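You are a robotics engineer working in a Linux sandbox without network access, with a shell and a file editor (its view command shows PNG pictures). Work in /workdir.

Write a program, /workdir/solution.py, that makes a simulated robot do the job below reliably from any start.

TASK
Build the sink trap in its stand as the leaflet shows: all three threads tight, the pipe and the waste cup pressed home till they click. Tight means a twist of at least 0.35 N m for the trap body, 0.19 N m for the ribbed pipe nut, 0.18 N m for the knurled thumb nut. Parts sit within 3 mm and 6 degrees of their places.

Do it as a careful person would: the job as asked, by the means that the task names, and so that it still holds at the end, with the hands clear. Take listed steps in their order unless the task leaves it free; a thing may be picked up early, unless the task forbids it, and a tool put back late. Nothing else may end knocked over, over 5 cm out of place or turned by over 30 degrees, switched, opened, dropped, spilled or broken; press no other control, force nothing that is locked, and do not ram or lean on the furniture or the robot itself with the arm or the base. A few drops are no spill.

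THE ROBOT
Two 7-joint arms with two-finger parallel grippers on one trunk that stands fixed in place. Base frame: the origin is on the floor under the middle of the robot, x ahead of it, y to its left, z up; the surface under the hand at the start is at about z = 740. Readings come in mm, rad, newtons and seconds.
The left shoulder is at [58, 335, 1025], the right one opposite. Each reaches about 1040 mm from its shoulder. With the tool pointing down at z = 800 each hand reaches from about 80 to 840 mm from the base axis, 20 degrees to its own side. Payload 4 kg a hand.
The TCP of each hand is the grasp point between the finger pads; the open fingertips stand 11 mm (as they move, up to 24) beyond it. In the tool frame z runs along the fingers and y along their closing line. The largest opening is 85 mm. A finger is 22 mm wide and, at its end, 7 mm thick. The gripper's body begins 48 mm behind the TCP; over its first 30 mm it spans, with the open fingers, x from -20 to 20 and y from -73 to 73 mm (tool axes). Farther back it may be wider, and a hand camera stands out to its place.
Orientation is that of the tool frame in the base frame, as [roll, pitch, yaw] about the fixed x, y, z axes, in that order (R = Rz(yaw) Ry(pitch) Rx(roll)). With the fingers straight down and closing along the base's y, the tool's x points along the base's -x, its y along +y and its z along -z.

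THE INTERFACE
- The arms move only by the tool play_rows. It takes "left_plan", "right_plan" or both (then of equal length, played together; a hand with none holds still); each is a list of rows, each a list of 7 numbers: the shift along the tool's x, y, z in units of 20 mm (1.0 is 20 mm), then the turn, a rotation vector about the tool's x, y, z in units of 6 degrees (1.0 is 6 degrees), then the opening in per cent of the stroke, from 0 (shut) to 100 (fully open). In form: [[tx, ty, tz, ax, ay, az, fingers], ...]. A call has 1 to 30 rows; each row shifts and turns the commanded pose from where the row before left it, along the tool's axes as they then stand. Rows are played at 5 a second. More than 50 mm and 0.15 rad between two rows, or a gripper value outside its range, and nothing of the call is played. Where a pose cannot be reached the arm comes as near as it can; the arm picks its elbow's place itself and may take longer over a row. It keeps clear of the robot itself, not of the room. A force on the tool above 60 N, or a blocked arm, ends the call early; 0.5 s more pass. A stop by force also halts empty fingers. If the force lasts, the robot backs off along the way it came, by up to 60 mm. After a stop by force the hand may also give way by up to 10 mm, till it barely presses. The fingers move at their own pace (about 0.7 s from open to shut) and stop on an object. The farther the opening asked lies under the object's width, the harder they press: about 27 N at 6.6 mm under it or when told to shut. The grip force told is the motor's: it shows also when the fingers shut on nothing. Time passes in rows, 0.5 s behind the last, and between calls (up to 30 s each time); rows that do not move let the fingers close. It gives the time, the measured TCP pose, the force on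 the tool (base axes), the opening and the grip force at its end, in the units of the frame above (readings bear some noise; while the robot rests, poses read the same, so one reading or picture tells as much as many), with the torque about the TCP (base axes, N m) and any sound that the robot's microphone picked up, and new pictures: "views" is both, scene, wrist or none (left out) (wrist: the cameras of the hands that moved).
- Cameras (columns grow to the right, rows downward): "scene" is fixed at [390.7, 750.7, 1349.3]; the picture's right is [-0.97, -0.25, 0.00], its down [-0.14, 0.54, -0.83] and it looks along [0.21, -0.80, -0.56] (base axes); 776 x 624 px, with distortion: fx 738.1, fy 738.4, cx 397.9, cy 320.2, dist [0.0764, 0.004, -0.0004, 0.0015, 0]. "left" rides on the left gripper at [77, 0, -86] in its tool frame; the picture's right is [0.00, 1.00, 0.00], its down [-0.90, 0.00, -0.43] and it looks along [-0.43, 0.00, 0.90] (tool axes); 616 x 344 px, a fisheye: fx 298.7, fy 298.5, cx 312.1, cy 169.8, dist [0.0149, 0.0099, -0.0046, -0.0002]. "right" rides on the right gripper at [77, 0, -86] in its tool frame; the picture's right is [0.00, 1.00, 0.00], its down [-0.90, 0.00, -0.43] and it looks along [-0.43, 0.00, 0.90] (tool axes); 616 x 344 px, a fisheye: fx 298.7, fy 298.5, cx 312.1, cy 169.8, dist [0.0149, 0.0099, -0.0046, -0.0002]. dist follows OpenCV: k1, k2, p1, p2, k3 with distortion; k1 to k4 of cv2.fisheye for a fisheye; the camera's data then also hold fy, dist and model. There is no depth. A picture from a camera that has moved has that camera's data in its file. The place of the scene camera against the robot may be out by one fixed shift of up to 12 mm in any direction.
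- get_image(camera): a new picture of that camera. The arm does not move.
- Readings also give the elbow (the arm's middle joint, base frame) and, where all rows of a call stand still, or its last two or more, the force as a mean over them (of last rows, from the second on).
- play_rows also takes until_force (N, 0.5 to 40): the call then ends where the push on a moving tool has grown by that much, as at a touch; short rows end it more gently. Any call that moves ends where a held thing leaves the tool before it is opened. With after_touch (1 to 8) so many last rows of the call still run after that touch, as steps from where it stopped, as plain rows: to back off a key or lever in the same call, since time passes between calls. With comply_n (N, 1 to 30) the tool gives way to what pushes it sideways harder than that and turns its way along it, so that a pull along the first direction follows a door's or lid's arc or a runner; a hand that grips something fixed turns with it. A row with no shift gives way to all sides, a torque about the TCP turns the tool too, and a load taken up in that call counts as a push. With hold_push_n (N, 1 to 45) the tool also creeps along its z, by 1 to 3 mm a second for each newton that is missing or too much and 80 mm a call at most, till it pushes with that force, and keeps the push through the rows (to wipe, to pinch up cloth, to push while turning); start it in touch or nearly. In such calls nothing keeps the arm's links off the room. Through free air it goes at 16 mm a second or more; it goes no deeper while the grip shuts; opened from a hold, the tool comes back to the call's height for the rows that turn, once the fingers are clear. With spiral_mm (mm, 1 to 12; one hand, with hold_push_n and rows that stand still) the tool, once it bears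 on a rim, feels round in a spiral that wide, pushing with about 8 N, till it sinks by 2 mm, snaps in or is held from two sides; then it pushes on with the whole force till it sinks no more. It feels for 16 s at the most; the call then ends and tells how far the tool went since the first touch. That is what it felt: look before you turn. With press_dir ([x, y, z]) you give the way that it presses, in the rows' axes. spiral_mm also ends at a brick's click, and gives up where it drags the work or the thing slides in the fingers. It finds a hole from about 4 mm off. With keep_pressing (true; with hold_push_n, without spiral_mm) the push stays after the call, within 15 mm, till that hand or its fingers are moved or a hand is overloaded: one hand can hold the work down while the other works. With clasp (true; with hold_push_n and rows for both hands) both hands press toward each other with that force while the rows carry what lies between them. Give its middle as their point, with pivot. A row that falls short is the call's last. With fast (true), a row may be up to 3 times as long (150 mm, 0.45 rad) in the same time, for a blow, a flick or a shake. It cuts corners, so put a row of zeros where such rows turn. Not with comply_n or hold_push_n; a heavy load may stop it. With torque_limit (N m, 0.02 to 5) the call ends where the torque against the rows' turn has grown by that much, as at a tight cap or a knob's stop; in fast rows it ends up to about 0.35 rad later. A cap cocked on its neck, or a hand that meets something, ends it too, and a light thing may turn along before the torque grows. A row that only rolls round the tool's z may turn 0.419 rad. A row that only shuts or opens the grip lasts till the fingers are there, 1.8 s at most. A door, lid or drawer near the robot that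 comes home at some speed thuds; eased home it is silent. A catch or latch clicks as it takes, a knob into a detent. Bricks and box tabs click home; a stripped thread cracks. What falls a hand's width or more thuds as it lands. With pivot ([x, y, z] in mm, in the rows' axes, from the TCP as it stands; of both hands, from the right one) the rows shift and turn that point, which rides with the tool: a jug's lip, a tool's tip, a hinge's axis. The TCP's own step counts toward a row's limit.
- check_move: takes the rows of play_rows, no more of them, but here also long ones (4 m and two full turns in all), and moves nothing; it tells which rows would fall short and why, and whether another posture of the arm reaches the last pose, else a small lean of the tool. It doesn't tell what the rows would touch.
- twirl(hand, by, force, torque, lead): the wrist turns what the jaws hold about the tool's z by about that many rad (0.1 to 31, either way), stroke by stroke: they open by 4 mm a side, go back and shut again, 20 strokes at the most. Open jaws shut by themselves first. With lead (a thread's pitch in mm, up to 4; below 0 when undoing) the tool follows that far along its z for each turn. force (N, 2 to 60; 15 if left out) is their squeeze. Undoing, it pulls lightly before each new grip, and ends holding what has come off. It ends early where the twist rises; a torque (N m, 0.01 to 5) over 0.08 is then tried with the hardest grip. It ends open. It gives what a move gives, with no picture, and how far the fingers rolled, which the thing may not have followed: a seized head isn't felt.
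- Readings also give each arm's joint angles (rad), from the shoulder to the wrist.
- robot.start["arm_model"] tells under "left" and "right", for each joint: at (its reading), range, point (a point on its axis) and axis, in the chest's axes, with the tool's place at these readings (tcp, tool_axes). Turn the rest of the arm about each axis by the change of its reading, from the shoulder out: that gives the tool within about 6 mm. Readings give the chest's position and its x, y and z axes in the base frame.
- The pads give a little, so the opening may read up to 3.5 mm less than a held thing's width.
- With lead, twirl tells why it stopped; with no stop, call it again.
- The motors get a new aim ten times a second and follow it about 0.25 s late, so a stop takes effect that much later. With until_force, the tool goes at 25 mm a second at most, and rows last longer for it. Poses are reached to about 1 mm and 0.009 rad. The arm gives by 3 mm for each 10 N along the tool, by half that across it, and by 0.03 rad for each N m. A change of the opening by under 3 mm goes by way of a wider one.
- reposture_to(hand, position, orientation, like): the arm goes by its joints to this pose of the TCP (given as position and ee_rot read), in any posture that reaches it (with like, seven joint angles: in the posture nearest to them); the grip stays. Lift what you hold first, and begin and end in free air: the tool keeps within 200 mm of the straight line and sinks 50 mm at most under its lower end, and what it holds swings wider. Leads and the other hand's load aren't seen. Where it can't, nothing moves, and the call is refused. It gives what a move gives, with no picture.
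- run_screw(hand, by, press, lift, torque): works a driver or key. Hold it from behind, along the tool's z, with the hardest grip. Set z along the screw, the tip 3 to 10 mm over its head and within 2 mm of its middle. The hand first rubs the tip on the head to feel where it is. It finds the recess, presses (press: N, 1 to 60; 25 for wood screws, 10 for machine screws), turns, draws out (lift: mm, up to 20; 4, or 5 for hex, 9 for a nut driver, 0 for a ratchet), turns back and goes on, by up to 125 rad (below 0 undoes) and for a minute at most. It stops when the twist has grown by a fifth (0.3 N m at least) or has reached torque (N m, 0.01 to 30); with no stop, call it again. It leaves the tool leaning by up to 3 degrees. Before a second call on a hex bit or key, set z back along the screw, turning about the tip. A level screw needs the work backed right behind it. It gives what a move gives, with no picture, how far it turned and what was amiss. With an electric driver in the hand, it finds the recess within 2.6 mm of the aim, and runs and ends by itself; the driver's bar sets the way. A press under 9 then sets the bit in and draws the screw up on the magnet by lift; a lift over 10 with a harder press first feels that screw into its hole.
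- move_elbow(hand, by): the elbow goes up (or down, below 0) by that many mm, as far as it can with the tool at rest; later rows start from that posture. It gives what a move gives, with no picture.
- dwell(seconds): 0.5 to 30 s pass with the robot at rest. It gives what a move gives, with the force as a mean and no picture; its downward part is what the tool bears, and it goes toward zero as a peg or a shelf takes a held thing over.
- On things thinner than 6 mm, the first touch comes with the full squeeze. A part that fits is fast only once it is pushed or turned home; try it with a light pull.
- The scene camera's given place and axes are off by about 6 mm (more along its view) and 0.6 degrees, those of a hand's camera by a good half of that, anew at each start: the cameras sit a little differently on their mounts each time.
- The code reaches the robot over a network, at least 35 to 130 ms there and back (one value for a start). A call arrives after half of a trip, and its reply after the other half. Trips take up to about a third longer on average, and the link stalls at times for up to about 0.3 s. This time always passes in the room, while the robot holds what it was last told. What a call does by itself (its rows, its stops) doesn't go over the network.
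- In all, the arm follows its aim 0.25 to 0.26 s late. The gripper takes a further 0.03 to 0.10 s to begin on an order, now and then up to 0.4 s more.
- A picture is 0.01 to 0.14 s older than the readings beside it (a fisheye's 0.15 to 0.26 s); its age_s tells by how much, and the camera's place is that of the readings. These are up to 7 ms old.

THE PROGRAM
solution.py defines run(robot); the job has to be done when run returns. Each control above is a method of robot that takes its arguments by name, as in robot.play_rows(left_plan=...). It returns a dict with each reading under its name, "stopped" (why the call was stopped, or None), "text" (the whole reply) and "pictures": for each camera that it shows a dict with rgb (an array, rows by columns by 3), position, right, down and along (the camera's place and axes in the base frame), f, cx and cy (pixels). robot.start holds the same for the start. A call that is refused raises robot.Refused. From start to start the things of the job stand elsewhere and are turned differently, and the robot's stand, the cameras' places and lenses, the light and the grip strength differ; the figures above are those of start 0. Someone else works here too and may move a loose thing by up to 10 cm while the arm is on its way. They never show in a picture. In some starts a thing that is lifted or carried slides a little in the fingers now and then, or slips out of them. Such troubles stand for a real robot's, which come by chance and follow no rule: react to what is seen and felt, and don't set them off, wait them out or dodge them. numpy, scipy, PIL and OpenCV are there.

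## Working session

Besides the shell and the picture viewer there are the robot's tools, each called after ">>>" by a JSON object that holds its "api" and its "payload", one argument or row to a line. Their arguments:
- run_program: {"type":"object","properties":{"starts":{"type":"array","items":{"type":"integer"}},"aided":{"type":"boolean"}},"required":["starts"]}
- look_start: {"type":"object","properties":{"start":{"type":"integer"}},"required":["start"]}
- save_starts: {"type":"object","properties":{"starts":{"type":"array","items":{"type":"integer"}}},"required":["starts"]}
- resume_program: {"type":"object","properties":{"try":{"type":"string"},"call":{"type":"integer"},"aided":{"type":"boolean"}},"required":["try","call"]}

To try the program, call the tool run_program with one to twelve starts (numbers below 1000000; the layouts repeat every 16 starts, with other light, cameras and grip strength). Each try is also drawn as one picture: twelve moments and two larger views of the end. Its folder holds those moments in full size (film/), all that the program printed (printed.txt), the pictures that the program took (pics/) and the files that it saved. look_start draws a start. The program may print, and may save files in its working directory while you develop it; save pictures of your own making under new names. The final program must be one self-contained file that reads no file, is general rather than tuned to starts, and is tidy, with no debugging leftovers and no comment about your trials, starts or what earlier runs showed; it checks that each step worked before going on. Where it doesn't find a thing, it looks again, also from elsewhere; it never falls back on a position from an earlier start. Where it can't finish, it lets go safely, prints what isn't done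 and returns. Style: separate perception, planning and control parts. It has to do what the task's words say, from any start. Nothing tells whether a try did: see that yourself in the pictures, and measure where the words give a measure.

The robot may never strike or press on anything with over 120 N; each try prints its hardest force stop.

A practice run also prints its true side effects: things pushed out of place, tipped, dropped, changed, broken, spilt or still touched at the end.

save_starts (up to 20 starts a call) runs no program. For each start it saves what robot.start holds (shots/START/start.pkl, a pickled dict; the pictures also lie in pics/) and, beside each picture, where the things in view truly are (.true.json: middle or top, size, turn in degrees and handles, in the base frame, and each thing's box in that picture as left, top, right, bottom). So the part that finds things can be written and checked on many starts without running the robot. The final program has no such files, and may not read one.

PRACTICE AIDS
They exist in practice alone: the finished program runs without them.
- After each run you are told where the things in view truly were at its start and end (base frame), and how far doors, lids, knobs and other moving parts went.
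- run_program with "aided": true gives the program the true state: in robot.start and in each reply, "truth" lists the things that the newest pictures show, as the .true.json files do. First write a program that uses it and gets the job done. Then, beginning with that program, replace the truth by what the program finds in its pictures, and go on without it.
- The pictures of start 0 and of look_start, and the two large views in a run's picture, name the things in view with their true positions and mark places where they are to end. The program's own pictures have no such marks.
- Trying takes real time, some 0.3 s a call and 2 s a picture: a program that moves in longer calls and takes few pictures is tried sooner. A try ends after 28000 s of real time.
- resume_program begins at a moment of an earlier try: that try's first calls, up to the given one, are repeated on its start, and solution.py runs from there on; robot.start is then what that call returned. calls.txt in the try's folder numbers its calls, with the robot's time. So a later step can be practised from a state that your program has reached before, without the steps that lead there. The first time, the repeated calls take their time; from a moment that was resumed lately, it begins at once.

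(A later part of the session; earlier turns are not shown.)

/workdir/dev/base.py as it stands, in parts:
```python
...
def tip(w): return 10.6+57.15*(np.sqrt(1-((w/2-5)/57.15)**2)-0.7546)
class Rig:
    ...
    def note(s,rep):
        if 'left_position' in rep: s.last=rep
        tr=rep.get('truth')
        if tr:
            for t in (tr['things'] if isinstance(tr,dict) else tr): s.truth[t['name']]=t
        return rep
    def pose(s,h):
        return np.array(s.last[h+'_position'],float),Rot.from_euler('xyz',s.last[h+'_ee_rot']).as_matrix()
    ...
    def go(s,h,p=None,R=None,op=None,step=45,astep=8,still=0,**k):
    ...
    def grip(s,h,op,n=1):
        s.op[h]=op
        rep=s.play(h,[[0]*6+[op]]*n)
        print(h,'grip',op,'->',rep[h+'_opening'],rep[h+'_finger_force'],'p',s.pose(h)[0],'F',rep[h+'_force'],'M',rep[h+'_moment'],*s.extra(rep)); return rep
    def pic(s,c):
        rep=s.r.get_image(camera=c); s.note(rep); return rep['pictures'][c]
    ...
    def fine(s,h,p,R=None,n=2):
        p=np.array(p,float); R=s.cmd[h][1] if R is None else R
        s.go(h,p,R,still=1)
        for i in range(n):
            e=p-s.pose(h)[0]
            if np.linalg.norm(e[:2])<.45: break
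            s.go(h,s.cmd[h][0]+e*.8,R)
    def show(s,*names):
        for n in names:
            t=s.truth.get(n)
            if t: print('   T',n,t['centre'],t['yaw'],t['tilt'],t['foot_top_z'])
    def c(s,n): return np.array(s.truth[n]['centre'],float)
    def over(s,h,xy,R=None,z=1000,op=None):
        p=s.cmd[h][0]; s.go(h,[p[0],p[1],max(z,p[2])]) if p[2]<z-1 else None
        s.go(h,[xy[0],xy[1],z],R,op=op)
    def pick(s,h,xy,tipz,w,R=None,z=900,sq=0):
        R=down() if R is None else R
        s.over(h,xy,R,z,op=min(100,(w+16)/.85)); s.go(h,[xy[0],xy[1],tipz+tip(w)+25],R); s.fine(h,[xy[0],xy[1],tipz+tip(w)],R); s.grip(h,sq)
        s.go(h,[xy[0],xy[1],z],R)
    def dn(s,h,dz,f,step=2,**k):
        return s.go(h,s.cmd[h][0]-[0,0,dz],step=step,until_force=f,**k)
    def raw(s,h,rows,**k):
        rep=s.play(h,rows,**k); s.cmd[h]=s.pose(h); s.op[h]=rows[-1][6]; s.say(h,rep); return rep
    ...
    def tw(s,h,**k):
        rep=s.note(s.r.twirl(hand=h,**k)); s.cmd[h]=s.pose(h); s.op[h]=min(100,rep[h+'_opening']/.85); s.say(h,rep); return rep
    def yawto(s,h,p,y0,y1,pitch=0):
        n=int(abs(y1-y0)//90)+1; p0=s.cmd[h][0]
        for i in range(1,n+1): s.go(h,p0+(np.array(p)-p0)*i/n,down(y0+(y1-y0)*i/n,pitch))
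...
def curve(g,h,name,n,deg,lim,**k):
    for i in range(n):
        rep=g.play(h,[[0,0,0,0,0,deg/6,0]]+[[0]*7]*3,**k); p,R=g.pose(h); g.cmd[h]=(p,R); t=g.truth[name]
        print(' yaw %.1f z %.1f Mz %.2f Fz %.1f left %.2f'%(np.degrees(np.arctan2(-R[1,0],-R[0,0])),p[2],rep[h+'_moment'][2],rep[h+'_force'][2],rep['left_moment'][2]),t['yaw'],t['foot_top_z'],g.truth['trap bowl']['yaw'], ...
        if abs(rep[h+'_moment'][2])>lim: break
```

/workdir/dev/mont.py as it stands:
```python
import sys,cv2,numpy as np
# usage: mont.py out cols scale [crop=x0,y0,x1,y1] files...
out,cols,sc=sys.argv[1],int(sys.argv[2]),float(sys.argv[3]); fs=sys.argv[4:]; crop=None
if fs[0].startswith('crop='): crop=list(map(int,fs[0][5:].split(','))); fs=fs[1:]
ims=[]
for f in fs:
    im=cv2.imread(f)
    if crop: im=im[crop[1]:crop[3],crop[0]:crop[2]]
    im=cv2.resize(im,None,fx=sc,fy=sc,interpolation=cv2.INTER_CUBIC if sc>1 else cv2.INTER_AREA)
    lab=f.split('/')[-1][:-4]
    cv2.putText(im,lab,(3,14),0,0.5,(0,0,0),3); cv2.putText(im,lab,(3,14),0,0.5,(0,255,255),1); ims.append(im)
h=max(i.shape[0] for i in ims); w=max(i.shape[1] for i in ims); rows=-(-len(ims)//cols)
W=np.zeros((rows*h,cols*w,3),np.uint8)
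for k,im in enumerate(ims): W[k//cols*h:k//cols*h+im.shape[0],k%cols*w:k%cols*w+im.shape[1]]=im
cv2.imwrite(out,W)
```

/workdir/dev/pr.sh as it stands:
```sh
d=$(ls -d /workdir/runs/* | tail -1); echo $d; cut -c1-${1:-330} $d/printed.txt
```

```bash
cd /workdir; sh dev/pr.sh 200
```

```text
/workdir/runs/023_start11
 yaw -162.5 z 902.4 Mz 0.61 Fz 1.0 left -0.72 -37.0 [880.0, 900.0] 19.0 48.3
 yaw -161.3 z 902.4 Mz 0.00 Fz 1.8 left -0.03 -36.0 [880.0, 900.0] 21.0 48.3
 yaw -159.2 z 902.4 Mz 0.03 Fz 3.1 left -0.01 -33.0 [880.0, 900.0] 21.0 48.3
 yaw -157.5 z 902.4 Mz -0.05 Fz 3.2 left 0.04 -32.0 [880.0, 900.0] 21.0 48.3
 yaw -155.4 z 902.4 Mz -0.05 Fz 2.3 left 0.05 -30.0 [880.0, 900.0] 21.0 48.3
 yaw -153.3 z 902.6 Mz -0.03 Fz 2.6 left 0.01 -28.0 [880.0, 900.0] 21.0 48.3
 yaw -151.5 z 902.6 Mz -0.01 Fz 2.8 left -0.02 -26.0 [881.0, 900.0] 21.0 48.3
 yaw -149.7 z 902.6 Mz -0.27 Fz 1.4 left 0.30 -24.0 [881.0, 900.0] 21.0 48.3
 yaw -147.7 z 902.6 Mz -0.32 Fz 2.0 left 0.31 -22.0 [881.0, 900.0] 21.0 48.3
 yaw -146.0 z 902.6 Mz -0.30 Fz 2.8 left 0.24 -20.0 [881.0, 900.0] 21.0 48.3
 yaw -143.9 z 902.6 Mz -0.21 Fz 1.8 left 0.19 -18.0 [881.0, 900.0] 21.0 48.3
 yaw -142.0 z 902.6 Mz -0.28 Fz 3.0 left 0.25 -16.0 [881.0, 900.0] 21.0 48.3
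 yaw -139.4 z 902.7 Mz 0.07 Fz 2.4 left -0.05 -14.0 [881.0, 900.0] 21.0 48.3
 yaw -137.3 z 902.7 Mz 0.02 Fz 3.3 left 0.00 -12.0 [881.0, 900.0] 21.0 48.3
 yaw -135.3 z 902.7 Mz -0.06 Fz 2.6 left 0.04 -10.0 [881.0, 900.0] 21.0 48.3
 yaw -133.5 z 902.7 Mz -0.07 Fz 2.6 left 0.03 -8.0 [881.0, 900.0] 21.0 48.3
 yaw -131.2 z 902.7 Mz 0.02 Fz 1.7 left -0.05 -6.0 [881.0, 900.0] 21.0 48.3
 yaw -129.5 z 902.8 Mz -0.04 Fz 0.3 left 0.03 -4.0 [881.0, 900.0] 21.0 48.3
 yaw -127.3 z 902.7 Mz -0.07 Fz 2.1 left 0.08 -2.0 [881.0, 900.0] 21.0 48.3
 yaw -125.2 z 902.7 Mz -0.03 Fz 2.4 left 0.01 0.0 [881.0, 900.0] 21.0 48.3
 yaw -123.2 z 902.8 Mz -0.03 Fz 2.9 left 0.05 2.0 [881.0, 900.0] 21.0 48.3
 yaw -121.3 z 902.7 Mz 0.01 Fz 4.5 left -0.04 4.0 [881.0, 900.0] 21.0 48.3
 yaw -119.5 z 902.8 Mz 0.00 Fz 1.3 left 0.00 6.0 [881.0, 900.0] 21.0 48.3
 yaw -117.2 z 902.8 Mz -0.07 Fz 3.4 left 0.09 8.0 [881.0, 900.0] 21.0 48.3
 yaw -115.5 z 902.8 Mz 0.04 Fz 2.7 left 0.02 10.0 [881.0, 900.0] 21.0 48.3
 yaw -113.1 z 902.8 Mz -0.03 Fz 3.1 left 0.00 12.0 [881.0, 900.0] 21.0 48.3
forward again
 yaw -115.3 z 902.8 Mz -0.03 Fz 2.5 left 0.01 10.0 [881.0, 900.0] 21.0 48.3
 yaw -117.4 z 902.7 Mz -0.02 Fz 4.0 left 0.02 8.0 [881.0, 900.0] 21.0 48.3
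 yaw -119.2 z 902.8 Mz 0.06 Fz -0.1 left -0.07 6.0 [881.0, 900.0] 21.0 48.3
 yaw -121.1 z 902.7 Mz 0.00 Fz 0.7 left -0.09 4.0 [881.0, 900.0] 21.0 48.3
 yaw -123.3 z 902.8 Mz -0.03 Fz 0.4 left -0.05 2.0 [881.0, 900.0] 21.0 48.3
 yaw -125.2 z 902.7 Mz 0.02 Fz 1.1 left -0.07 0.0 [881.0, 900.0] 21.0 48.3
 yaw -127.1 z 902.7 Mz 0.06 Fz 2.8 left -0.09 -2.0 [881.0, 900.0] 21.0 48.3
 yaw -129.0 z 902.7 Mz 0.09 Fz 2.6 left -0.13 -3.0 [881.0, 900.0] 21.0 48.3
 yaw -131.2 z 902.7 Mz 0.01 Fz 0.4 left 0.01 -6.0 [881.0, 900.0] 21.0 48.3
 yaw -133.3 z 902.7 Mz 0.06 Fz -0.2 left -0.02 -8.0 [881.0, 900.0] 21.0 48.3
 yaw -135.1 z 902.6 Mz 0.03 Fz 2.3 left -0.01 -9.0 [881.0, 900.0] 21.0 48.3
 yaw -137.3 z 902.6 Mz 0.01 Fz 0.4 left 0.01 -12.0 [881.0, 900.0] 21.0 48.3
 yaw -139.4 z 902.6 Mz -0.03 Fz 2.0 left 0.05 -14.0 [881.0, 900.0] 21.0 48.3
 yaw -141.4 z 902.7 Mz 0.04 Fz -0.2 left -0.05 -16.0 [881.0, 900.0] 21.0 48.3
 yaw -142.8 z 902.6 Mz 0.19 Fz -0.1 left -0.15 -17.0 [881.0, 900.0] 21.0 48.3
 yaw -144.6 z 902.5 Mz 0.30 Fz 3.2 left -0.32 -19.0 [881.0, 900.0] 21.0 48.3
 yaw -146.7 z 902.5 Mz 0.23 Fz 0.6 left -0.23 -21.0 [881.0, 900.0] 21.0 48.3
 yaw -148.8 z 902.5 Mz 0.35 Fz 0.6 left -0.35 -23.0 [881.0, 900.0] 21.0 48.3
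 yaw -151.1 z 902.5 Mz 0.02 Fz 1.8 left -0.07 -26.0 [881.0, 900.0] 21.0 48.3
 yaw -153.3 z 902.5 Mz 0.08 Fz 2.5 left -0.10 -28.0 [881.0, 900.0] 21.0 48.3
 yaw -155.3 z 902.4 Mz 0.05 Fz 2.8 left -0.03 -30.0 [881.0, 900.0] 21.0 48.3
 yaw -157.2 z 902.5 Mz 0.04 Fz 1.6 left -0.02 -32.0 [881.0, 900.0] 21.0 48.3
 yaw -159.4 z 902.4 Mz 0.01 Fz 2.3 left -0.09 -34.0 [881.0, 900.0] 21.0 48.3
 yaw -161.2 z 902.5 Mz 0.00 Fz 0.5 left -0.02 -36.0 [881.0, 900.0] 21.0 48.3
 yaw -163.2 z 902.5 Mz -0.03 Fz 1.2 left 0.00 -38.0 [880.0, 900.0] 21.0 48.3
 yaw -164.4 z 902.5 Mz 0.61 Fz 2.6 left -0.59 -39.0 [880.0, 900.0] 20.0 48.3
 yaw -165.3 z 902.5 Mz 1.04 Fz 3.9 left -1.07 -40.0 [880.0, 900.0] 20.0 48.3
   T ribbed pipe nut [525.0, 19.0, 890.0] -40.0 1 [880.0, 900.0]
   T trap body [535.0, 16.0, 856.0] -19.0 1 [821.0, 890.0]
   T inlet pipe [525.0, 19.0, 905.0] -178.0 1 [865.0, 944.0]
   T trap bowl [525.0, 18.0, 798.0] 20.0 1 [767.0, 829.0]
```

```bash
cd /workdir; cat > dev/e22.py <<'E'
def run(robot):
    g=Rig(robot)
    g.op['left']=0
    h='right'; S=np.array([526.5,18.3]); n='ribbed pipe nut'
    g.pick(h,[763,-271],750,49,z=920)
    g.go(h,[630,-100,900]); g.go(h,[630,-100,790]); g.dn(h,25,3); g.grip(h,65/.85); g.show(n)
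    b=g.c(n); g.fine(h,[b[0],b[1],752+tip(49)]); g.grip(h,0); g.go(h,[b[0],b[1],1000]); g.show(n)
    g.go(h,[S[0],S[1],1000]); g.fine(h,[S[0],S[1],975])
    g.dn(h,80,6,step=3); g.show(n)
    g.raw(h,[[0]*7]*5,hold_push_n=4); g.show(n)
    for i in range(3):
        g.raw(h,[[0,0,0,0,0,2.5,0]]*3,hold_push_n=4); g.show(n)
    g.tw(h,by=14.5,lead=2.4,force=15); g.show(n,'trap body'); print(g.last['text'])
    g.grip(h,60/.85); p=g.pose(h)[0]; R=g.pose(h)[1]; y=np.degrees(np.arctan2(-R[1,0],-R[0,0])); y=y-360 if y>40 else y
    g.yawto(h,[S[0],S[1],p[2]],y,0); g.grip(h,0)
    curve(g,h,n,60,4,.8)
    curve(g,h,n,10,-3,3)
E
cat dev/base.py dev/e22.py > solution.py
```

```text
(no output)
```

>>> {"api": "resume_program", "payload": {
  "try": "016_start11",
  "call": 199,
  "aided": true
}}

```text
start 11: the program ran to its end; ended at 457 s after 74 calls; force stops 0; side effects: trap bowl is still touched; trap nut is still touched; picture: runs/024_start11/film.png
truly, at the start (base frame, mm): trap stand middle [526.0, 17.0, 769.0], turned -110.0 degrees; trap bowl middle [570.0, 227.0, 778.0], turned -16.0 degrees; bowl seal middle [655.0, 170.0, 756.0], turned -90.0 degrees; pipe seal middle [695.0, -140.0, 757.0], turned -90.0 degrees; sink gasket middle [600.0, -260.0, 756.0], turned -90.0 degrees; steel waste flange middle [461.0, -322.0, 754.0], turned -160.0 degrees; trap body middle [623.0, 380.0, 781.0], turned -116.0 degrees; inlet pipe middle [705.0, 92.0, 786.0], turned -176.0 degrees; ribbed pipe nut middle [763.0, -271.0, 756.0], turned -30.0 degrees; waste cup middle [606.0, -356.0, 771.0], turned -157.0 degrees; knurled thumb nut middle [659.0, -203.0, 762.0], turned 100.0 degrees; green drying board middle [605.0, 10.0, 747.0],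 turned -90.0 degrees
truly, at the end (base frame, mm): trap stand middle [526.0, 18.0, 769.0], turned -110.0 degrees; trap bowl middle [526.0, 18.0, 798.0], turned 21.0 degrees; bowl seal middle [526.0, 18.0, 819.0], turned -92.0 degrees; pipe seal middle [695.0, -140.0, 757.0], turned -90.0 degrees; sink gasket middle [600.0, -260.0, 756.0], turned -90.0 degrees; steel waste flange middle [461.0, -322.0, 754.0], turned -160.0 degrees; trap body middle [536.0, 15.0, 855.0], turned -16.0 degrees; inlet pipe middle [526.0, 18.0, 904.0], turned -175.0 degrees; ribbed pipe nut middle [526.0, 18.0, 890.0], turned -4.0 degrees; waste cup middle [606.0, -356.0, 771.0], turned -157.0 degrees; knurled thumb nut middle [659.0, -203.0, 762.0], turned 100.0 degrees; green drying board middle [605.0, 10.0, 747.0], turned -90.0 degrees; sink trap leaflet middle [884.0, 26.0, 873.0], turned -92.0 degrees
 0.06 Fz -0.3 left -0.06 37.0 [881.0, 901.0] 20.0 48.6
 yaw -51.8 z 907.4 Mz -0.02 Fz 0.0 left -0.02 33.0 [881.0, 901.0] 20.0 48.6
 yaw -55.8 z 907.4 Mz 0.03 Fz 0.4 left -0.04 29.0 [881.0, 901.0] 20.0 48.6
 yaw -60.0 z 907.6 Mz 0.07 Fz 0.4 left -0.03 24.0 [881.0, 901.0] 20.0 48.6
 yaw -63.8 z 907.5 Mz 0.03 Fz 0.1 left -0.01 21.0 [881.0, 901.0] 20.0 48.6
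 yaw -67.7 z 907.5 Mz 0.04 Fz 0.1 left -0.05 17.0 [881.0, 901.0] 20.0 48.6
 yaw -72.0 z 907.5 Mz 0.05 Fz -0.4 left -0.05 12.0 [881.0, 901.0] 20.0 48.6
 yaw -75.7 z 907.5 Mz 0.00 Fz 0.0 left -0.01 9.0 [881.0, 901.0] 20.0 48.6
 yaw -79.9 z 907.4 Mz 0.06 Fz 0.4 left -0.04 4.0 [881.0, 901.0] 20.0 48.6
 yaw -83.7 z 907.3 Mz 0.04 Fz 0.1 left -0.07 1.0 [881.0, 900.0] 20.0 48.6
 yaw -87.6 z 907.1 Mz 0.09 Fz 0.4 left -0.06 -3.0 [881.0, 900.0] 20.0 48.6
 yaw -91.6 z 907.0 Mz 0.17 Fz 0.3 left -0.15 -7.0 [881.0, 900.0] 20.0 48.6
 yaw -95.7 z 907.0 Mz 0.15 Fz 0.2 left -0.19 -11.0 [881.0, 900.0] 20.0 48.6
 yaw -99.3 z 907.0 Mz 0.20 Fz 0.3 left -0.22 -15.0 [881.0, 900.0] 20.0 48.6
 yaw -103.6 z 907.0 Mz 0.26 Fz 0.4 left -0.27 -19.0 [881.0, 900.0] 20.0 48.6
 yaw -107.4 z 907.0 Mz 0.38 Fz 0.4 left -0.39 -23.0 [881.0, 900.0] 20.0 48.6
 yaw -111.3 z 906.9 Mz 0.33 Fz 0.4 left -0.33 -27.0 [881.0, 900.0] 20.0 48.6
 yaw -115.1 z 906.8 Mz 0.36 Fz 0.1 left -0.39 -31.0 [881.0, 900.0] 20.0 48.6
 yaw -118.6 z 906.9 Mz 0.72 Fz -0.1 left -0.73 -31.0 [881.0, 900.0] 19.0 48.6
 yaw -123.0 z 907.1 Mz 0.46 Fz -0.5 left -0.45 -31.0 [881.0, 900.0] 19.0 48.6
 yaw -127.3 z 907.1 Mz 0.32 Fz -0.7 left -0.25 -31.0 [881.0, 900.0] 20.0 48.1
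 yaw -131.0 z 907.2 Mz 0.45 Fz -1.1 left -0.45 -31.0 [881.0, 900.0] 20.0 47.9
 yaw -134.3 z 907.2 Mz 0.94 Fz 0.2 left -0.91 -32.0 [881.0, 900.0] 19.0 47.9
 yaw -132.9 z 907.4 Mz 0.04 Fz 0.3 left -0.08 -30.0 [881.0, 900.0] 20.0 47.9
 yaw -130.7 z 907.3 Mz -0.34 Fz -0.3 left 0.35 -28.0 [881.0, 900.0] 21.0 47.9
 yaw -127.7 z 907.4 Mz -0.32 Fz -1.1 left 0.38 -25.0 [881.0, 900.0] 21.0 47.9
 yaw -124.6 z 907.4 Mz -0.32 Fz 0.7 left 0.32 -22.0 [881.0, 900.0] 21.0 47.9
 yaw -121.3 z 907.2 Mz -0.19 Fz 0.0 left 0.18 -19.0 [881.0, 900.0] 21.0 47.9
 yaw -118.3 z 907.4 Mz -0.24 Fz 0.1 left 0.21 -16.0 [881.0, 900.0] 21.0 47.9
 yaw -115.2 z 907.3 Mz -0.13 Fz 0.0 left 0.24 -13.0 [881.0, 900.0] 21.0 47.9
 yaw -112.3 z 907.3 Mz -0.15 Fz -0.2 left 0.13 -10.0 [881.0, 900.0] 21.0 47.9
 yaw -109.2 z 907.5 Mz -0.09 Fz -0.6 left 0.07 -7.0 [881.0, 900.0] 21.0 47.9
 yaw -106.0 z 907.3 Mz -0.07 Fz 0.7 left 0.06 -4.0 [881.0, 900.0] 21.0 47.9
```

```bash
cd /workdir; sh dev/pr.sh 300 | grep -v "^left_\|^chest" | head -90
```

```text
/workdir/runs/024_start11
right grip 0 -> 48.2 40.4 p [ 764.4 -271.4  771.2] F [-0.2, 0.6, 0.8] M [-0.01, 0.02, 0.02]
r at [628.8 -97.4 778.3] err [-1.2  2.6 13.3] rot [0.11 0.11 0.11] F [-0.4, 0.5, 0.9] M [0.0, -0.01, -0.02] op 48.2 40.4 t 301.6 stopped in row 7 (right hand): FORCE
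right grip 76.47058823529412 -> 65.6 0.0 p [628.7 -97.4 778.3] F [0.6, -0.9, 0.5] M [0.02, -0.01, 0.01]
   T ribbed pipe nut [623.0, -97.0, 756.0] -30.0 0 [747.0, 766.0]
right grip 0 -> 48.6 39.8 p [622.4 -97.5 772.7] F [-0.5, 0.4, 0.2] M [-0.01, -0.01, -0.01]
   T ribbed pipe nut [623.0, -98.0, 985.0] -30.0 0 [975.0, 994.0]
r at [526.1  18.3 913.5] err [-0.72  0.56 19.06] rot [-0.11 -0.    0.  ] F [0.1, -0.4, 0.8] M [-0.08, -0.02, 0.02] op 48.6 39.9 t 316.8 stopped in row 23 (right hand): FORCE
   T ribbed pipe nut [527.0, 18.0, 897.0] -30.0 0 [888.0, 907.0]
r at [526.1  18.4 913.5] ypr [ 0.09 -0.   -0.09] F [-1.2, -1.5, 5.2] M [-0.08, 0.06, 0.05] op 48.6 40.0 j7 2.279 t 318.4
   T ribbed pipe nut [527.0, 18.0, 897.0] -30.0 0 [888.0, 907.0]
r at [526.6  18.5 913.2] ypr [-44.78   0.23  -0.07] F [-0.8, -0.8, 3.7] M [-0.07, 0.0, 0.0] op 48.6 40.3 j7 1.585 t 320.1
   T ribbed pipe nut [527.0, 18.0, 897.0] -75.0 1 [887.0, 907.0]
r at [527.1  18.6 913. ] ypr [-89.7    0.38   0.11] F [-1.1, 0.6, 2.7] M [-0.02, 0.08, 0.01] op 48.6 40.7 j7 0.892 t 321.8
   T ribbed pipe nut [527.0, 18.0, 897.0] -120.0 1 [887.0, 907.0]
r at [527.2  18.7 912.6] ypr [-134.91    0.06    0.23] F [0.6, 0.6, 4.3] M [-0.05, 0.0, 0.07] op 48.6 40.3 j7 0.188 t 323.6
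   T ribbed pipe nut [527.0, 18.0, 896.0] -165.0 0 [887.0, 906.0]
r at [526.3  18.1 907.9] ypr [114.11  -0.4    0.31] F [-0.4, -0.3, 0.4] M [-0.02, -0.04, 0.01] op 71.8 0.0 j7 -1.62 t 385.8 fingers rolled: 14.504 strokes: 6
   T ribbed pipe nut [527.0, 18.0, 891.0] 84.0 0 [881.0, 901.0]
   T trap body [536.0, 15.0, 855.0] -16.0 0 [821.0, 890.0]
time: 385.8
right_position: [526.3, 18.1, 907.9]
right_ee_rot: [-3.133, 0.002, -1.15]
right_force: [-0.4, -0.3, 0.4]
right_mean force: [0.07, 0.01, -0.03]
right_moment: [-0.02, -0.04, 0.01]
right_opening: 71.8
right_finger_force: 0.0
right_joint angles: [0.813, 0.761, 0.344, 1.206, -0.251, 1.206, -1.62]
right_elbow: [266.0, -121.4, 1326.2]
fingers rolled: 14.504
strokes: 6
right grip 70.58823529411765 -> 60.9 0.0 p [526.3  18.1 907.9] F [0.1, -0.5, 0.4] M [-0.02, -0.03, -0.01]
right grip 0 -> 48.6 41.2 p [525.   18.5 907.6] F [-0.4, 0.2, 0.0] M [-0.03, -0.01, 0.0]
 yaw -4.1 z 907.6 Mz 0.01 Fz -0.3 left 0.01 80.0 [881.0, 901.0] 20.0 48.6
 yaw -7.8 z 907.6 Mz 0.03 Fz 1.1 left -0.02 77.0 [881.0, 901.0] 20.0 48.6
 yaw -11.8 z 907.5 Mz 0.01 Fz -0.3 left -0.03 73.0 [881.0, 901.0] 20.0 48.6
 yaw -15.8 z 907.6 Mz 0.01 Fz 0.6 left -0.06 69.0 [881.0, 901.0] 20.0 48.6
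 yaw -19.9 z 907.6 Mz 0.03 Fz 0.5 left -0.05 65.0 [881.0, 901.0] 20.0 48.6
 yaw -23.8 z 907.5 Mz 0.03 Fz -0.1 left -0.03 61.0 [881.0, 901.0] 20.0 48.6
 yaw -28.0 z 907.5 Mz 0.02 Fz -0.3 left -0.05 56.0 [881.0, 901.0] 20.0 48.6
 yaw -32.1 z 907.5 Mz 0.02 Fz 0.2 left -0.05 52.0 [881.0, 901.0] 20.0 48.6
 yaw -35.9 z 907.5 Mz 0.04 Fz -0.1 left -0.04 48.0 [881.0, 901.0] 20.0 48.6
 yaw -39.9 z 907.5 Mz -0.01 Fz 0.3 left -0.03 44.0 [881.0, 901.0] 20.0 48.6
 yaw -43.9 z 907.5 Mz 0.04 Fz 0.2 left -0.04 40.0 [881.0, 901.0] 20.0 48.6
 yaw -47.8 z 907.4 Mz 0.06 Fz -0.3 left -0.06 37.0 [881.0, 901.0] 20.0 48.6
 yaw -51.8 z 907.4 Mz -0.02 Fz 0.0 left -0.02 33.0 [881.0, 901.0] 20.0 48.6
 yaw -55.8 z 907.4 Mz 0.03 Fz 0.4 left -0.04 29.0 [881.0, 901.0] 20.0 48.6
 yaw -60.0 z 907.6 Mz 0.07 Fz 0.4 left -0.03 24.0 [881.0, 901.0] 20.0 48.6
 yaw -63.8 z 907.5 Mz 0.03 Fz 0.1 left -0.01 21.0 [881.0, 901.0] 20.0 48.6
 yaw -67.7 z 907.5 Mz 0.04 Fz 0.1 left -0.05 17.0 [881.0, 901.0] 20.0 48.6
 yaw -72.0 z 907.5 Mz 0.05 Fz -0.4 left -0.05 12.0 [881.0, 901.0] 20.0 48.6
 yaw -75.7 z 907.5 Mz 0.00 Fz 0.0 left -0.01 9.0 [881.0, 901.0] 20.0 48.6
 yaw -79.9 z 907.4 Mz 0.06 Fz 0.4 left -0.04 4.0 [881.0, 901.0] 20.0 48.6
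 yaw -83.7 z 907.3 Mz 0.04 Fz 0.1 left -0.07 1.0 [881.0, 900.0] 20.0 48.6
 yaw -87.6 z 907.1 Mz 0.09 Fz 0.4 left -0.06 -3.0 [881.0, 900.0] 20.0 48.6
 yaw -91.6 z 907.0 Mz 0.17 Fz 0.3 left -0.15 -7.0 [881.0, 900.0] 20.0 48.6
 yaw -95.7 z 907.0 Mz 0.15 Fz 0.2 left -0.19 -11.0 [881.0, 900.0] 20.0 48.6
 yaw -99.3 z 907.0 Mz 0.20 Fz 0.3 left -0.22 -15.0 [881.0, 900.0] 20.0 48.6
 yaw -103.6 z 907.0 Mz 0.26 Fz 0.4 left -0.27 -19.0 [881.0, 900.0] 20.0 48.6
 yaw -107.4 z 907.0 Mz 0.38 Fz 0.4 left -0.39 -23.0 [881.0, 900.0] 20.0 48.6
 yaw -111.3 z 906.9 Mz 0.33 Fz 0.4 left -0.33 -27.0 [881.0, 900.0] 20.0 48.6
 yaw -115.1 z 906.8 Mz 0.36 Fz 0.1 left -0.39 -31.0 [881.0, 900.0] 20.0 48.6
 yaw -118.6 z 906.9 Mz 0.72 Fz -0.1 left -0.73 -31.0 [881.0, 900.0] 19.0 48.6
 yaw -123.0 z 907.1 Mz 0.46 Fz -0.5 left -0.45 -31.0 [881.0, 900.0] 19.0 48.6
 yaw -127.3 z 907.1 Mz 0.32 Fz -0.7 left -0.25 -31.0 [881.0, 900.0] 20.0 48.1
 yaw -131.0 z 907.2 Mz 0.45 Fz -1.1 left -0.45 -31.0 [881.0, 900.0] 20.0 47.9
 yaw -134.3 z 907.2 Mz 0.94 Fz 0.2 left -0.91 -32.0 [881.0, 900.0] 19.0 47.9
 yaw -132.9 z 907.4 Mz 0.04 Fz 0.3 left -0.08 -30.0 [881.0, 900.0] 20.0 47.9
 yaw -130.7 z 907.3 Mz -0.34 Fz -0.3 left 0.35 -28.0 [881.0, 900.0] 21.0 47.9
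 yaw -127.7 z 907.4 Mz -0.32 Fz -1.1 left 0.38 -25.0 [881.0, 900.0] 21.0 47.9
 yaw -124.6 z 907.4 Mz -0.32 Fz 0.7 left 0.32 -22.0 [881.0, 900.0] 21.0 47.9
 yaw -121.3 z 907.2 Mz -0.19 Fz 0.0 left 0.18 -19.0 [881.0, 900.0] 21.0 47.9
 yaw -118.3 z 907.4 Mz -0.24 Fz 0.1 left 0.21 -16.0 [881.0, 900.0] 21.0 47.9
 yaw -115.2 z 907.3 Mz -0.13 Fz 0.0 left 0.24 -13.0 [881.0, 900.0] 21.0 47.9
 yaw -112.3 z 907.3 Mz -0.15 Fz -0.2 left 0.13 -10.0 [881.0, 900.0] 21.0 47.9
 yaw -109.2 z 907.5 Mz -0.09 Fz -0.6 left 0.07 -7.0 [881.0, 900.0] 21.0 47.9
 yaw -106.0 z 907.3 Mz -0.07 Fz 0.7 left 0.06 -4.0 [881.0, 900.0] 21.0 47.9
```

```bash
cd /workdir
cat > dev/e23.py <<'E'
def run(robot):
    g=Rig(robot)
    g.op['left']=0
    h='right'; n='ribbed pipe nut'; S=np.array([526.5,18.3])
    for lim in (.06,.1,.15,.2,.25,.3,.4):
        g.raw(h,[[0,0,0,0,0,1.5/6,0]]*30,torque_limit=lim); print('lim',lim,g.last['text'].split('\n')[-1]); g.show(n)
        if g.truth[n]['yaw']<-34: break
    g.raw(h,[[0,0,0,0,0,1/6,0]]*2); g.show(n,'trap body')
    g.grip(h,62/.85); g.show(n,'trap body')
    g.go(h,[S[0],S[1],1000]); g.show(n,'trap body')
    for i in range(3): g.note(robot.dwell(seconds=10)); g.pic(h); g.show(n,'trap body','inlet pipe')
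E
cat dev/base.py dev/e23.py > solution.py
```

```text
(no output)
```

>>> {"api": "resume_program", "payload": {
  "try": "021_start11",
  "call": 298,
  "aided": true
}}

```text
start 11: the program ran to its end; ended at 486 s after 16 calls; force stops 0; side effects: trap bowl is still touched; picture: runs/025_start11/film.png
truly, at the start (base frame, mm): trap stand middle [526.0, 17.0, 769.0], turned -110.0 degrees; trap bowl middle [570.0, 227.0, 778.0], turned -16.0 degrees; bowl seal middle [655.0, 170.0, 756.0], turned -90.0 degrees; pipe seal middle [695.0, -140.0, 757.0], turned -90.0 degrees; sink gasket middle [600.0, -260.0, 756.0], turned -90.0 degrees; steel waste flange middle [461.0, -322.0, 754.0], turned -160.0 degrees; trap body middle [623.0, 380.0, 781.0], turned -116.0 degrees; inlet pipe middle [705.0, 92.0, 786.0], turned -176.0 degrees; ribbed pipe nut middle [763.0, -271.0, 756.0], turned -30.0 degrees; waste cup middle [606.0, -356.0, 771.0], turned -157.0 degrees; knurled thumb nut middle [659.0, -203.0, 762.0], turned 100.0 degrees; green drying board middle [605.0, 10.0, 747.0], turned -90.0 degrees
truly, at the end (base frame, mm): trap stand middle [526.0, 18.0, 769.0], turned -110.0 degrees; trap bowl middle [526.0, 18.0, 798.0], turned 18.0 degrees; bowl seal middle [526.0, 18.0, 819.0], turned -94.0 degrees; sink gasket middle [600.0, -260.0, 756.0], turned -90.0 degrees; steel waste flange middle [461.0, -322.0, 754.0], turned -160.0 degrees; trap body middle [536.0, 15.0, 855.0], turned -18.0 degrees; inlet pipe middle [526.0, 19.0, 905.0], turned -177.0 degrees; ribbed pipe nut middle [526.0, 19.0, 890.0], turned -39.0 degrees; waste cup middle [606.0, -356.0, 771.0], turned -157.0 degrees; knurled thumb nut middle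 [659.0, -203.0, 762.0], turned 100.0 degrees; green drying board middle [605.0, 10.0, 747.0], turned -90.0 degrees; sink trap leaflet middle [884.0, 26.0, 873.0], turned -92.0 degrees
w by the amount asked
lim 0.2 stopped in row 3 (right hand): the torque grew by the amount asked; the commanded pose is now the measured one
   T ribbed pipe nut [527.0, 20.0, 890.0] -18.0 1 [881.0, 900.0]
r at [525.7  18.5 903.2] ypr [-123.62   -0.39   -0.19] F [0.6, 1.4, 0.5] M [0.04, -0.03, -0.24] op 48.3 40.4 j7 0.267 t 446.1 stopped in row 3 (right hand): the torque grew by the amount asked
lim 0.25 stopped in row 3 (right hand): the torque grew by the amount asked; the commanded pose is now the measured one
   T ribbed pipe nut [526.0, 19.0, 890.0] -20.0 0 [881.0, 900.0]
r at [525.5  18.1 903.3] ypr [-125.63   -0.36   -0.05] F [-0.5, -0.4, -0.1] M [0.02, -0.01, -0.06] op 48.3 40.6 j7 0.237 t 447.2 stopped in row 3 (right hand): the torque grew by the amount asked
lim 0.3 stopped in row 3 (right hand): the torque grew by the amount asked; the commanded pose is now the measured one
   T ribbed pipe nut [526.0, 19.0, 890.0] -22.0 0 [881.0, 900.0]
r at [525.2  18.  903.2] ypr [-143.05   -0.35   -0.28] F [-0.8, -0.9, -0.1] M [0.05, 0.01, 0.05] op 48.3 40.3 j7 -0.031 t 450.9 stopped in row 14 (right hand): the torque grew by the amount asked
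lim 0.4 stopped in row 14 (right hand): the torque grew by the amount asked; the commanded pose is now the measured one
   T ribbed pipe nut [526.0, 19.0, 890.0] -39.0 0 [880.0, 900.0]
r at [525.   17.9 903.1] ypr [-144.19   -0.41   -0.17] F [0.5, -0.6, 0.4] M [0.0, -0.08, 0.57] op 48.3 39.9 j7 -0.051 t 451.9
   T ribbed pipe nut [526.0, 18.0, 890.0] -40.0 0 [881.0, 900.0]
   T trap body [536.0, 15.0, 856.0] -19.0 0 [821.0, 890.0]
right grip 72.94117647058823 -> 62.5 0.0 p [525.1  17.9 903.2] F [0.5, -0.4, 0.5] M [0.01, 0.0, 0.03]
   T ribbed pipe nut [526.0, 19.0, 890.0] -39.0 0 [881.0, 900.0]
   T trap body [536.0, 15.0, 855.0] -18.0 0 [821.0, 890.0]
   T ribbed pipe nut [526.0, 19.0, 890.0] -39.0 0 [881.0, 900.0]
   T trap body [536.0, 15.0, 855.0] -18.0 0 [821.0, 890.0]
   T ribbed pipe nut [526.0, 19.0, 890.0] -39.0 0 [881.0, 900.0]
   T trap body [536.0, 15.0, 855.0] -18.0 0 [821.0, 890.0]
   T inlet pipe [526.0, 19.0, 905.0] -177.0 0 [865.0, 944.0]
   T ribbed pipe nut [526.0, 19.0, 890.0] -39.0 0 [881.0, 900.0]
   T trap body [536.0, 15.0, 855.0] -18.0 0 [821.0, 890.0]
   T inlet pipe [526.0, 19.0, 905.0] -177.0 0 [865.0, 944.0]
   T ribbed pipe nut [526.0, 19.0, 890.0] -39.0 0 [881.0, 900.0]
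   T trap body [536.0, 15.0, 855.0] -18.0 0 [821.0, 890.0]
   T inlet pipe [526.0, 19.0, 905.0] -177.0 0 [865.0, 944.0]
```

```bash
cd /workdir; sh dev/pr.sh 200 | head -14; tail -1 runs/025_start11/calls.txt
```

```text
/workdir/runs/025_start11
r at [526.1  19.  903.4] ypr [-105.     -0.14   -0.27] F [-0.2, -0.6, 0.7] M [0.0, -0.02, -0.07] op 48.3 39.9 j7 0.553 t 439.3 stopped in row 14 (right hand): the torque grew by the amount asked
lim 0.06 stopped in row 14 (right hand): the torque grew by the amount asked; the commanded pose is now the measured one
   T ribbed pipe nut [527.0, 20.0, 891.0] -1.0 1 [881.0, 900.0]
r at [526.   19.  903.3] ypr [-120.01   -0.27   -0.29] F [1.2, -0.2, 0.1] M [0.0, -0.02, -0.1] op 48.3 40.3 j7 0.323 t 442.9 stopped in row 12 (right hand): the torque grew by the amount asked
lim 0.1 stopped in row 12 (right hand): the torque grew by the amount asked; the commanded pose is now the measured one
   T ribbed pipe nut [527.0, 20.0, 890.0] -16.0 1 [881.0, 900.0]
r at [526.   19.  903.3] ypr [-120.99   -0.32   -0.19] F [0.4, 0.0, 0.3] M [0.03, -0.04, -0.18] op 48.3 39.9 j7 0.307 t 443.9 stopped in row 3 (right hand): the torque grew by the amount asked
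lim 0.15 stopped in row 3 (right hand): the torque grew by the amount asked; the commanded pose is now the measured one
   T ribbed pipe nut [527.0, 20.0, 890.0] -17.0 1 [881.0, 900.0]
r at [525.9  19.  903.3] ypr [-122.07   -0.42   -0.26] F [0.6, -0.1, -0.1] M [-0.01, -0.03, -0.17] op 48.3 40.7 j7 0.288 t 445.0 stopped in row 3 (right hand): the torque grew by the amount asked
lim 0.2 stopped in row 3 (right hand): the torque grew by the amount asked; the commanded pose is now the measured one
   T ribbed pipe nut [527.0, 20.0, 890.0] -18.0 1 [881.0, 900.0]
r at [525.7  18.5 903.2] ypr [-123.62   -0.39   -0.19] F [0.6, 1.4, 0.5] M [0.04, -0.03, -0.24] op 48.3 40.4 j7 0.267 t 446.1 stopped in row 3 (right hand): the torque grew by the amount asked
314 485.7 s get_image
```

```bash
cd /workdir; python3 dev/mont.py w/m.png 3 1.7 crop=160,60,460,300 runs/004_start5/pics/{031,036,041,045,050}_right.png runs/004_start5/pics/055_left.png; ls runs/00[12]*/pics | head -40
```

```text
000_left.json
000_left.png
000_right.json
000_right.png
000_scene.json
000_scene.png
```

View /workdir/w/m.png

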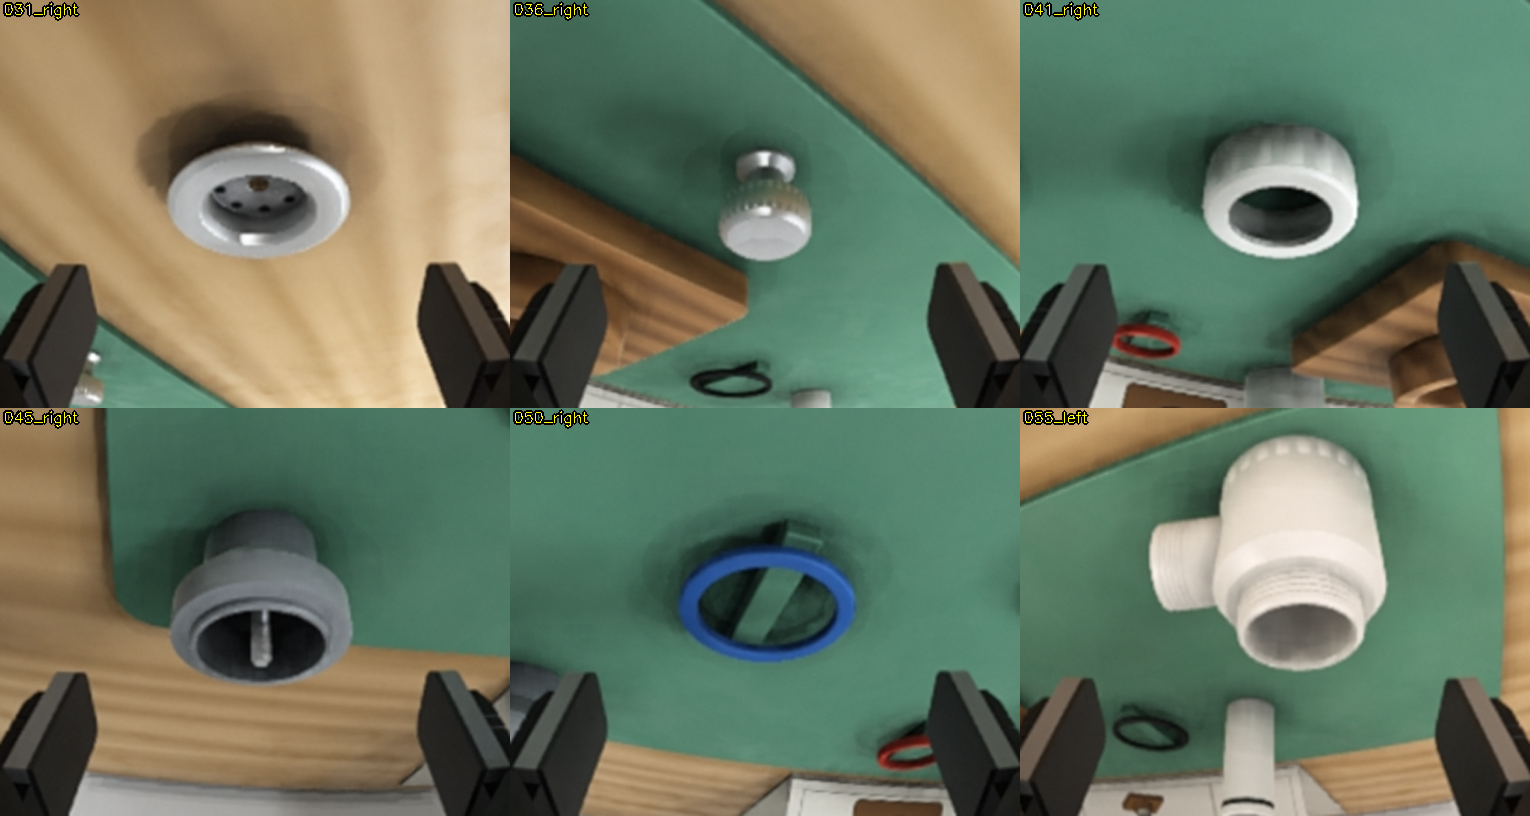

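```bash
cd /workdir; cat > dev/e24.py <<'E'
def run(robot):
    g=Rig(robot)
    g.op['left']=0
    h='right'; n='waste cup'; S=np.array([526.2,18.6])
    g.yawto(h,[S[0],S[1],1010],-144,0)
    g.over(h,[606,-356],z=1000); g.pic(h)
    g.pick(h,g.c(n),747+27,57,z=1010); g.show(n); g.pic(h)
    g.go(h,[S[0],S[1],1030]); g.fine(h,[S[0],S[1],944+27+tip(57)+5]); g.show(n); g.pic(h)
    g.v=True
    for i in range(14):
        rep=g.go(h,g.cmd[h][0]-[0,0,2],still=1); g.show(n)
        if rep[h+'_force'][2]>16: break
    g.v=False
    g.grip(h,75/.85); g.show(n); g.go(h,[S[0],S[1],1040]); g.pic(h); g.show(n)
    n='sink gasket'; b=g.c(n)
    g.go(h,[b[0],b[1],1040]); g.go(h,[b[0],b[1],800],op=68/.85); g.fine(h,[b[0],b[1],752.5+tip(26)])
    g.grip(h,0); g.go(h,[b[0],b[1],1040]); g.show(n); g.pic(h)
    g.go(h,[S[0],S[1],1040]); g.pic(h); g.show(n,'waste cup')
E
cat dev/base.py dev/e24.py > solution.py
```

```text
(no output)
```

>>> {"api": "resume_program", "payload": {
  "try": "025_start11",
  "call": 314,
  "aided": true
}}

```text
start 11: the program ran to its end; ended at 534 s after 43 calls; force stops 0; side effects: trap bowl is still touched; picture: runs/026_start11/film.png
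truly, at the start (base frame, mm): trap stand middle [526.0, 17.0, 769.0], turned -110.0 degrees; trap bowl middle [570.0, 227.0, 778.0], turned -16.0 degrees; bowl seal middle [655.0, 170.0, 756.0], turned -90.0 degrees; pipe seal middle [695.0, -140.0, 757.0], turned -90.0 degrees; sink gasket middle [600.0, -260.0, 756.0], turned -90.0 degrees; steel waste flange middle [461.0, -322.0, 754.0], turned -160.0 degrees; trap body middle [623.0, 380.0, 781.0], turned -116.0 degrees; inlet pipe middle [705.0, 92.0, 786.0], turned -176.0 degrees; ribbed pipe nut middle [763.0, -271.0, 756.0], turned -30.0 degrees; waste cup middle [606.0, -356.0, 771.0], turned -157.0 degrees; knurled thumb nut middle [659.0, -203.0, 762.0], turned 100.0 degrees; green drying board middle [605.0, 10.0, 747.0], turned -90.0 degrees
truly, at the end (base frame, mm): trap stand middle [526.0, 18.0, 769.0], turned -110.0 degrees; trap bowl middle [526.0, 18.0, 798.0], turned 18.0 degrees; bowl seal middle [526.0, 18.0, 819.0], turned -94.0 degrees; sink gasket middle [600.0, -271.0, 755.0], turned -90.0 degrees; steel waste flange middle [461.0, -322.0, 754.0], turned -160.0 degrees; trap body middle [536.0, 15.0, 855.0], turned -18.0 degrees; inlet pipe middle [526.0, 18.0, 905.0], turned -177.0 degrees; ribbed pipe nut middle [526.0, 18.0, 890.0], turned -39.0 degrees; waste cup middle [527.0, 18.0, 952.0], turned -156.0 degrees; knurled thumb nut middle [659.0, -203.0, 762.0], turned 100.0 degrees; green drying board middle [605.0, 10.0, 747.0], turned -90.0 degrees; sink trap leaflet middle [884.0, 26.0, 873.0], turned -92.0 degrees
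 waste cup [527.0, 19.0, 963.0] -157.0 0 [939.0, 988.0]
r at [527.1  18.3 984. ] err [ 2.26  0.82 -0.35] rot [0.02 0.29 0.02] F [-0.2, 0.3, 0.1] M [0.03, 0.02, -0.02] op 56.9 40.4 t 513.1
   T waste cup [527.0, 18.0, 961.0] -157.0 0 [937.0, 985.0]
r at [526.9  18.2 981.4] err [ 2.06  0.72 -0.95] rot [0.02 0.29 0.02] F [-0.4, -0.1, -0.9] M [-0.01, 0.02, -0.03] op 56.9 40.7 t 514.1
   T waste cup [527.0, 18.0, 959.0] -157.0 0 [935.0, 983.0]
r at [527.   18.1 979.8] err [ 2.16  0.62 -0.55] rot [0.02 0.29 0.02] F [-0.2, 0.4, -0.2] M [0.0, 0.01, -0.03] op 56.9 40.8 t 515.0
   T waste cup [527.0, 18.0, 957.0] -157.0 0 [933.0, 981.0]
r at [526.9  18.3 977.5] err [ 2.06  0.82 -0.85] rot [0.02 0.29 0.02] F [0.2, -0.1, -1.0] M [0.0, 0.0, -0.03] op 56.9 40.4 t 516.0
   T waste cup [527.0, 18.0, 955.0] -157.0 0 [931.0, 979.0]
r at [526.9  18.1 976.4] err [2.06 0.62 0.05] rot [0.02 0.29 0.02] F [-0.1, -0.1, 0.0] M [-0.01, 0.01, 0.03] op 56.9 40.9 t 516.9
   T waste cup [527.0, 18.0, 954.0] -157.0 0 [930.0, 978.0]
r at [527.4  18.5 975.1] err [2.56 1.02 0.75] rot [ 0.03  0.4  -0.03] F [-0.9, 0.8, 2.4] M [-0.01, 0.02, 0.03] op 56.9 40.9 t 517.9
   T waste cup [527.0, 19.0, 953.0] -157.0 0 [928.0, 977.0]
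r at [527.1  18.6 974.1] err [2.26 1.12 1.75] rot [ 0.03  0.4  -0.03] F [-1.4, -0.1, 3.6] M [-0.05, 0.13, 0.01] op 56.9 40.5 t 518.8 heard: snap
   T waste cup [527.0, 18.0, 951.0] -157.0 0 [927.0, 976.0]
r at [527.   18.7 974.1] err [2.16 1.22 3.75] rot [-0.09  0.29 -0.03] F [-1.3, -0.1, 7.0] M [-0.08, 0.09, 0.02] op 56.9 40.7 t 519.8
   T waste cup [527.0, 19.0, 951.0] -157.0 0 [927.0, 976.0]
r at [527.   18.8 974. ] err [0.  0.1 1.9] rot [-0.   -0.11  0.  ] F [-2.5, -0.1, 9.1] M [-0.13, 0.12, 0.02] op 56.9 41.2 t 520.7
   T waste cup [527.0, 19.0, 951.0] -157.0 0 [927.0, 976.0]
right grip 88.23529411764706 -> 74.8 0.1 p [527.   18.6 974. ] F [0.0, -0.2, -0.9] M [-0.01, 0.0, 0.01]
   T waste cup [526.0, 18.0, 952.0] -157.0 0 [927.0, 976.0]
   T waste cup [526.0, 18.0, 952.0] -157.0 0 [927.0, 976.0]
right grip 0 -> 0.3 31.2 p [ 600.3 -260.3  777.9] F [-0.8, 0.6, 3.4] M [0.02, -0.03, -0.07]
r at [ 602.8 -260.8  805.3] err [   2.8   -0.8 -234.7] rot [-0.29 -1.43 -0.  ] F [1.5, 0.3, 10.0] M [-0.04, 0.26, 0.04] op 0.3 32.5 t 531.8 stopped in row 2 (right hand): the held thing left the tool
   T sink gasket [600.0, -271.0, 755.0] -90.0 12 [747.0, 764.0]
   T sink gasket [600.0, -271.0, 755.0] -90.0 12 [747.0, 764.0]
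   T waste cup [527.0, 18.0, 952.0] -156.0 0 [927.0, 976.0]
```

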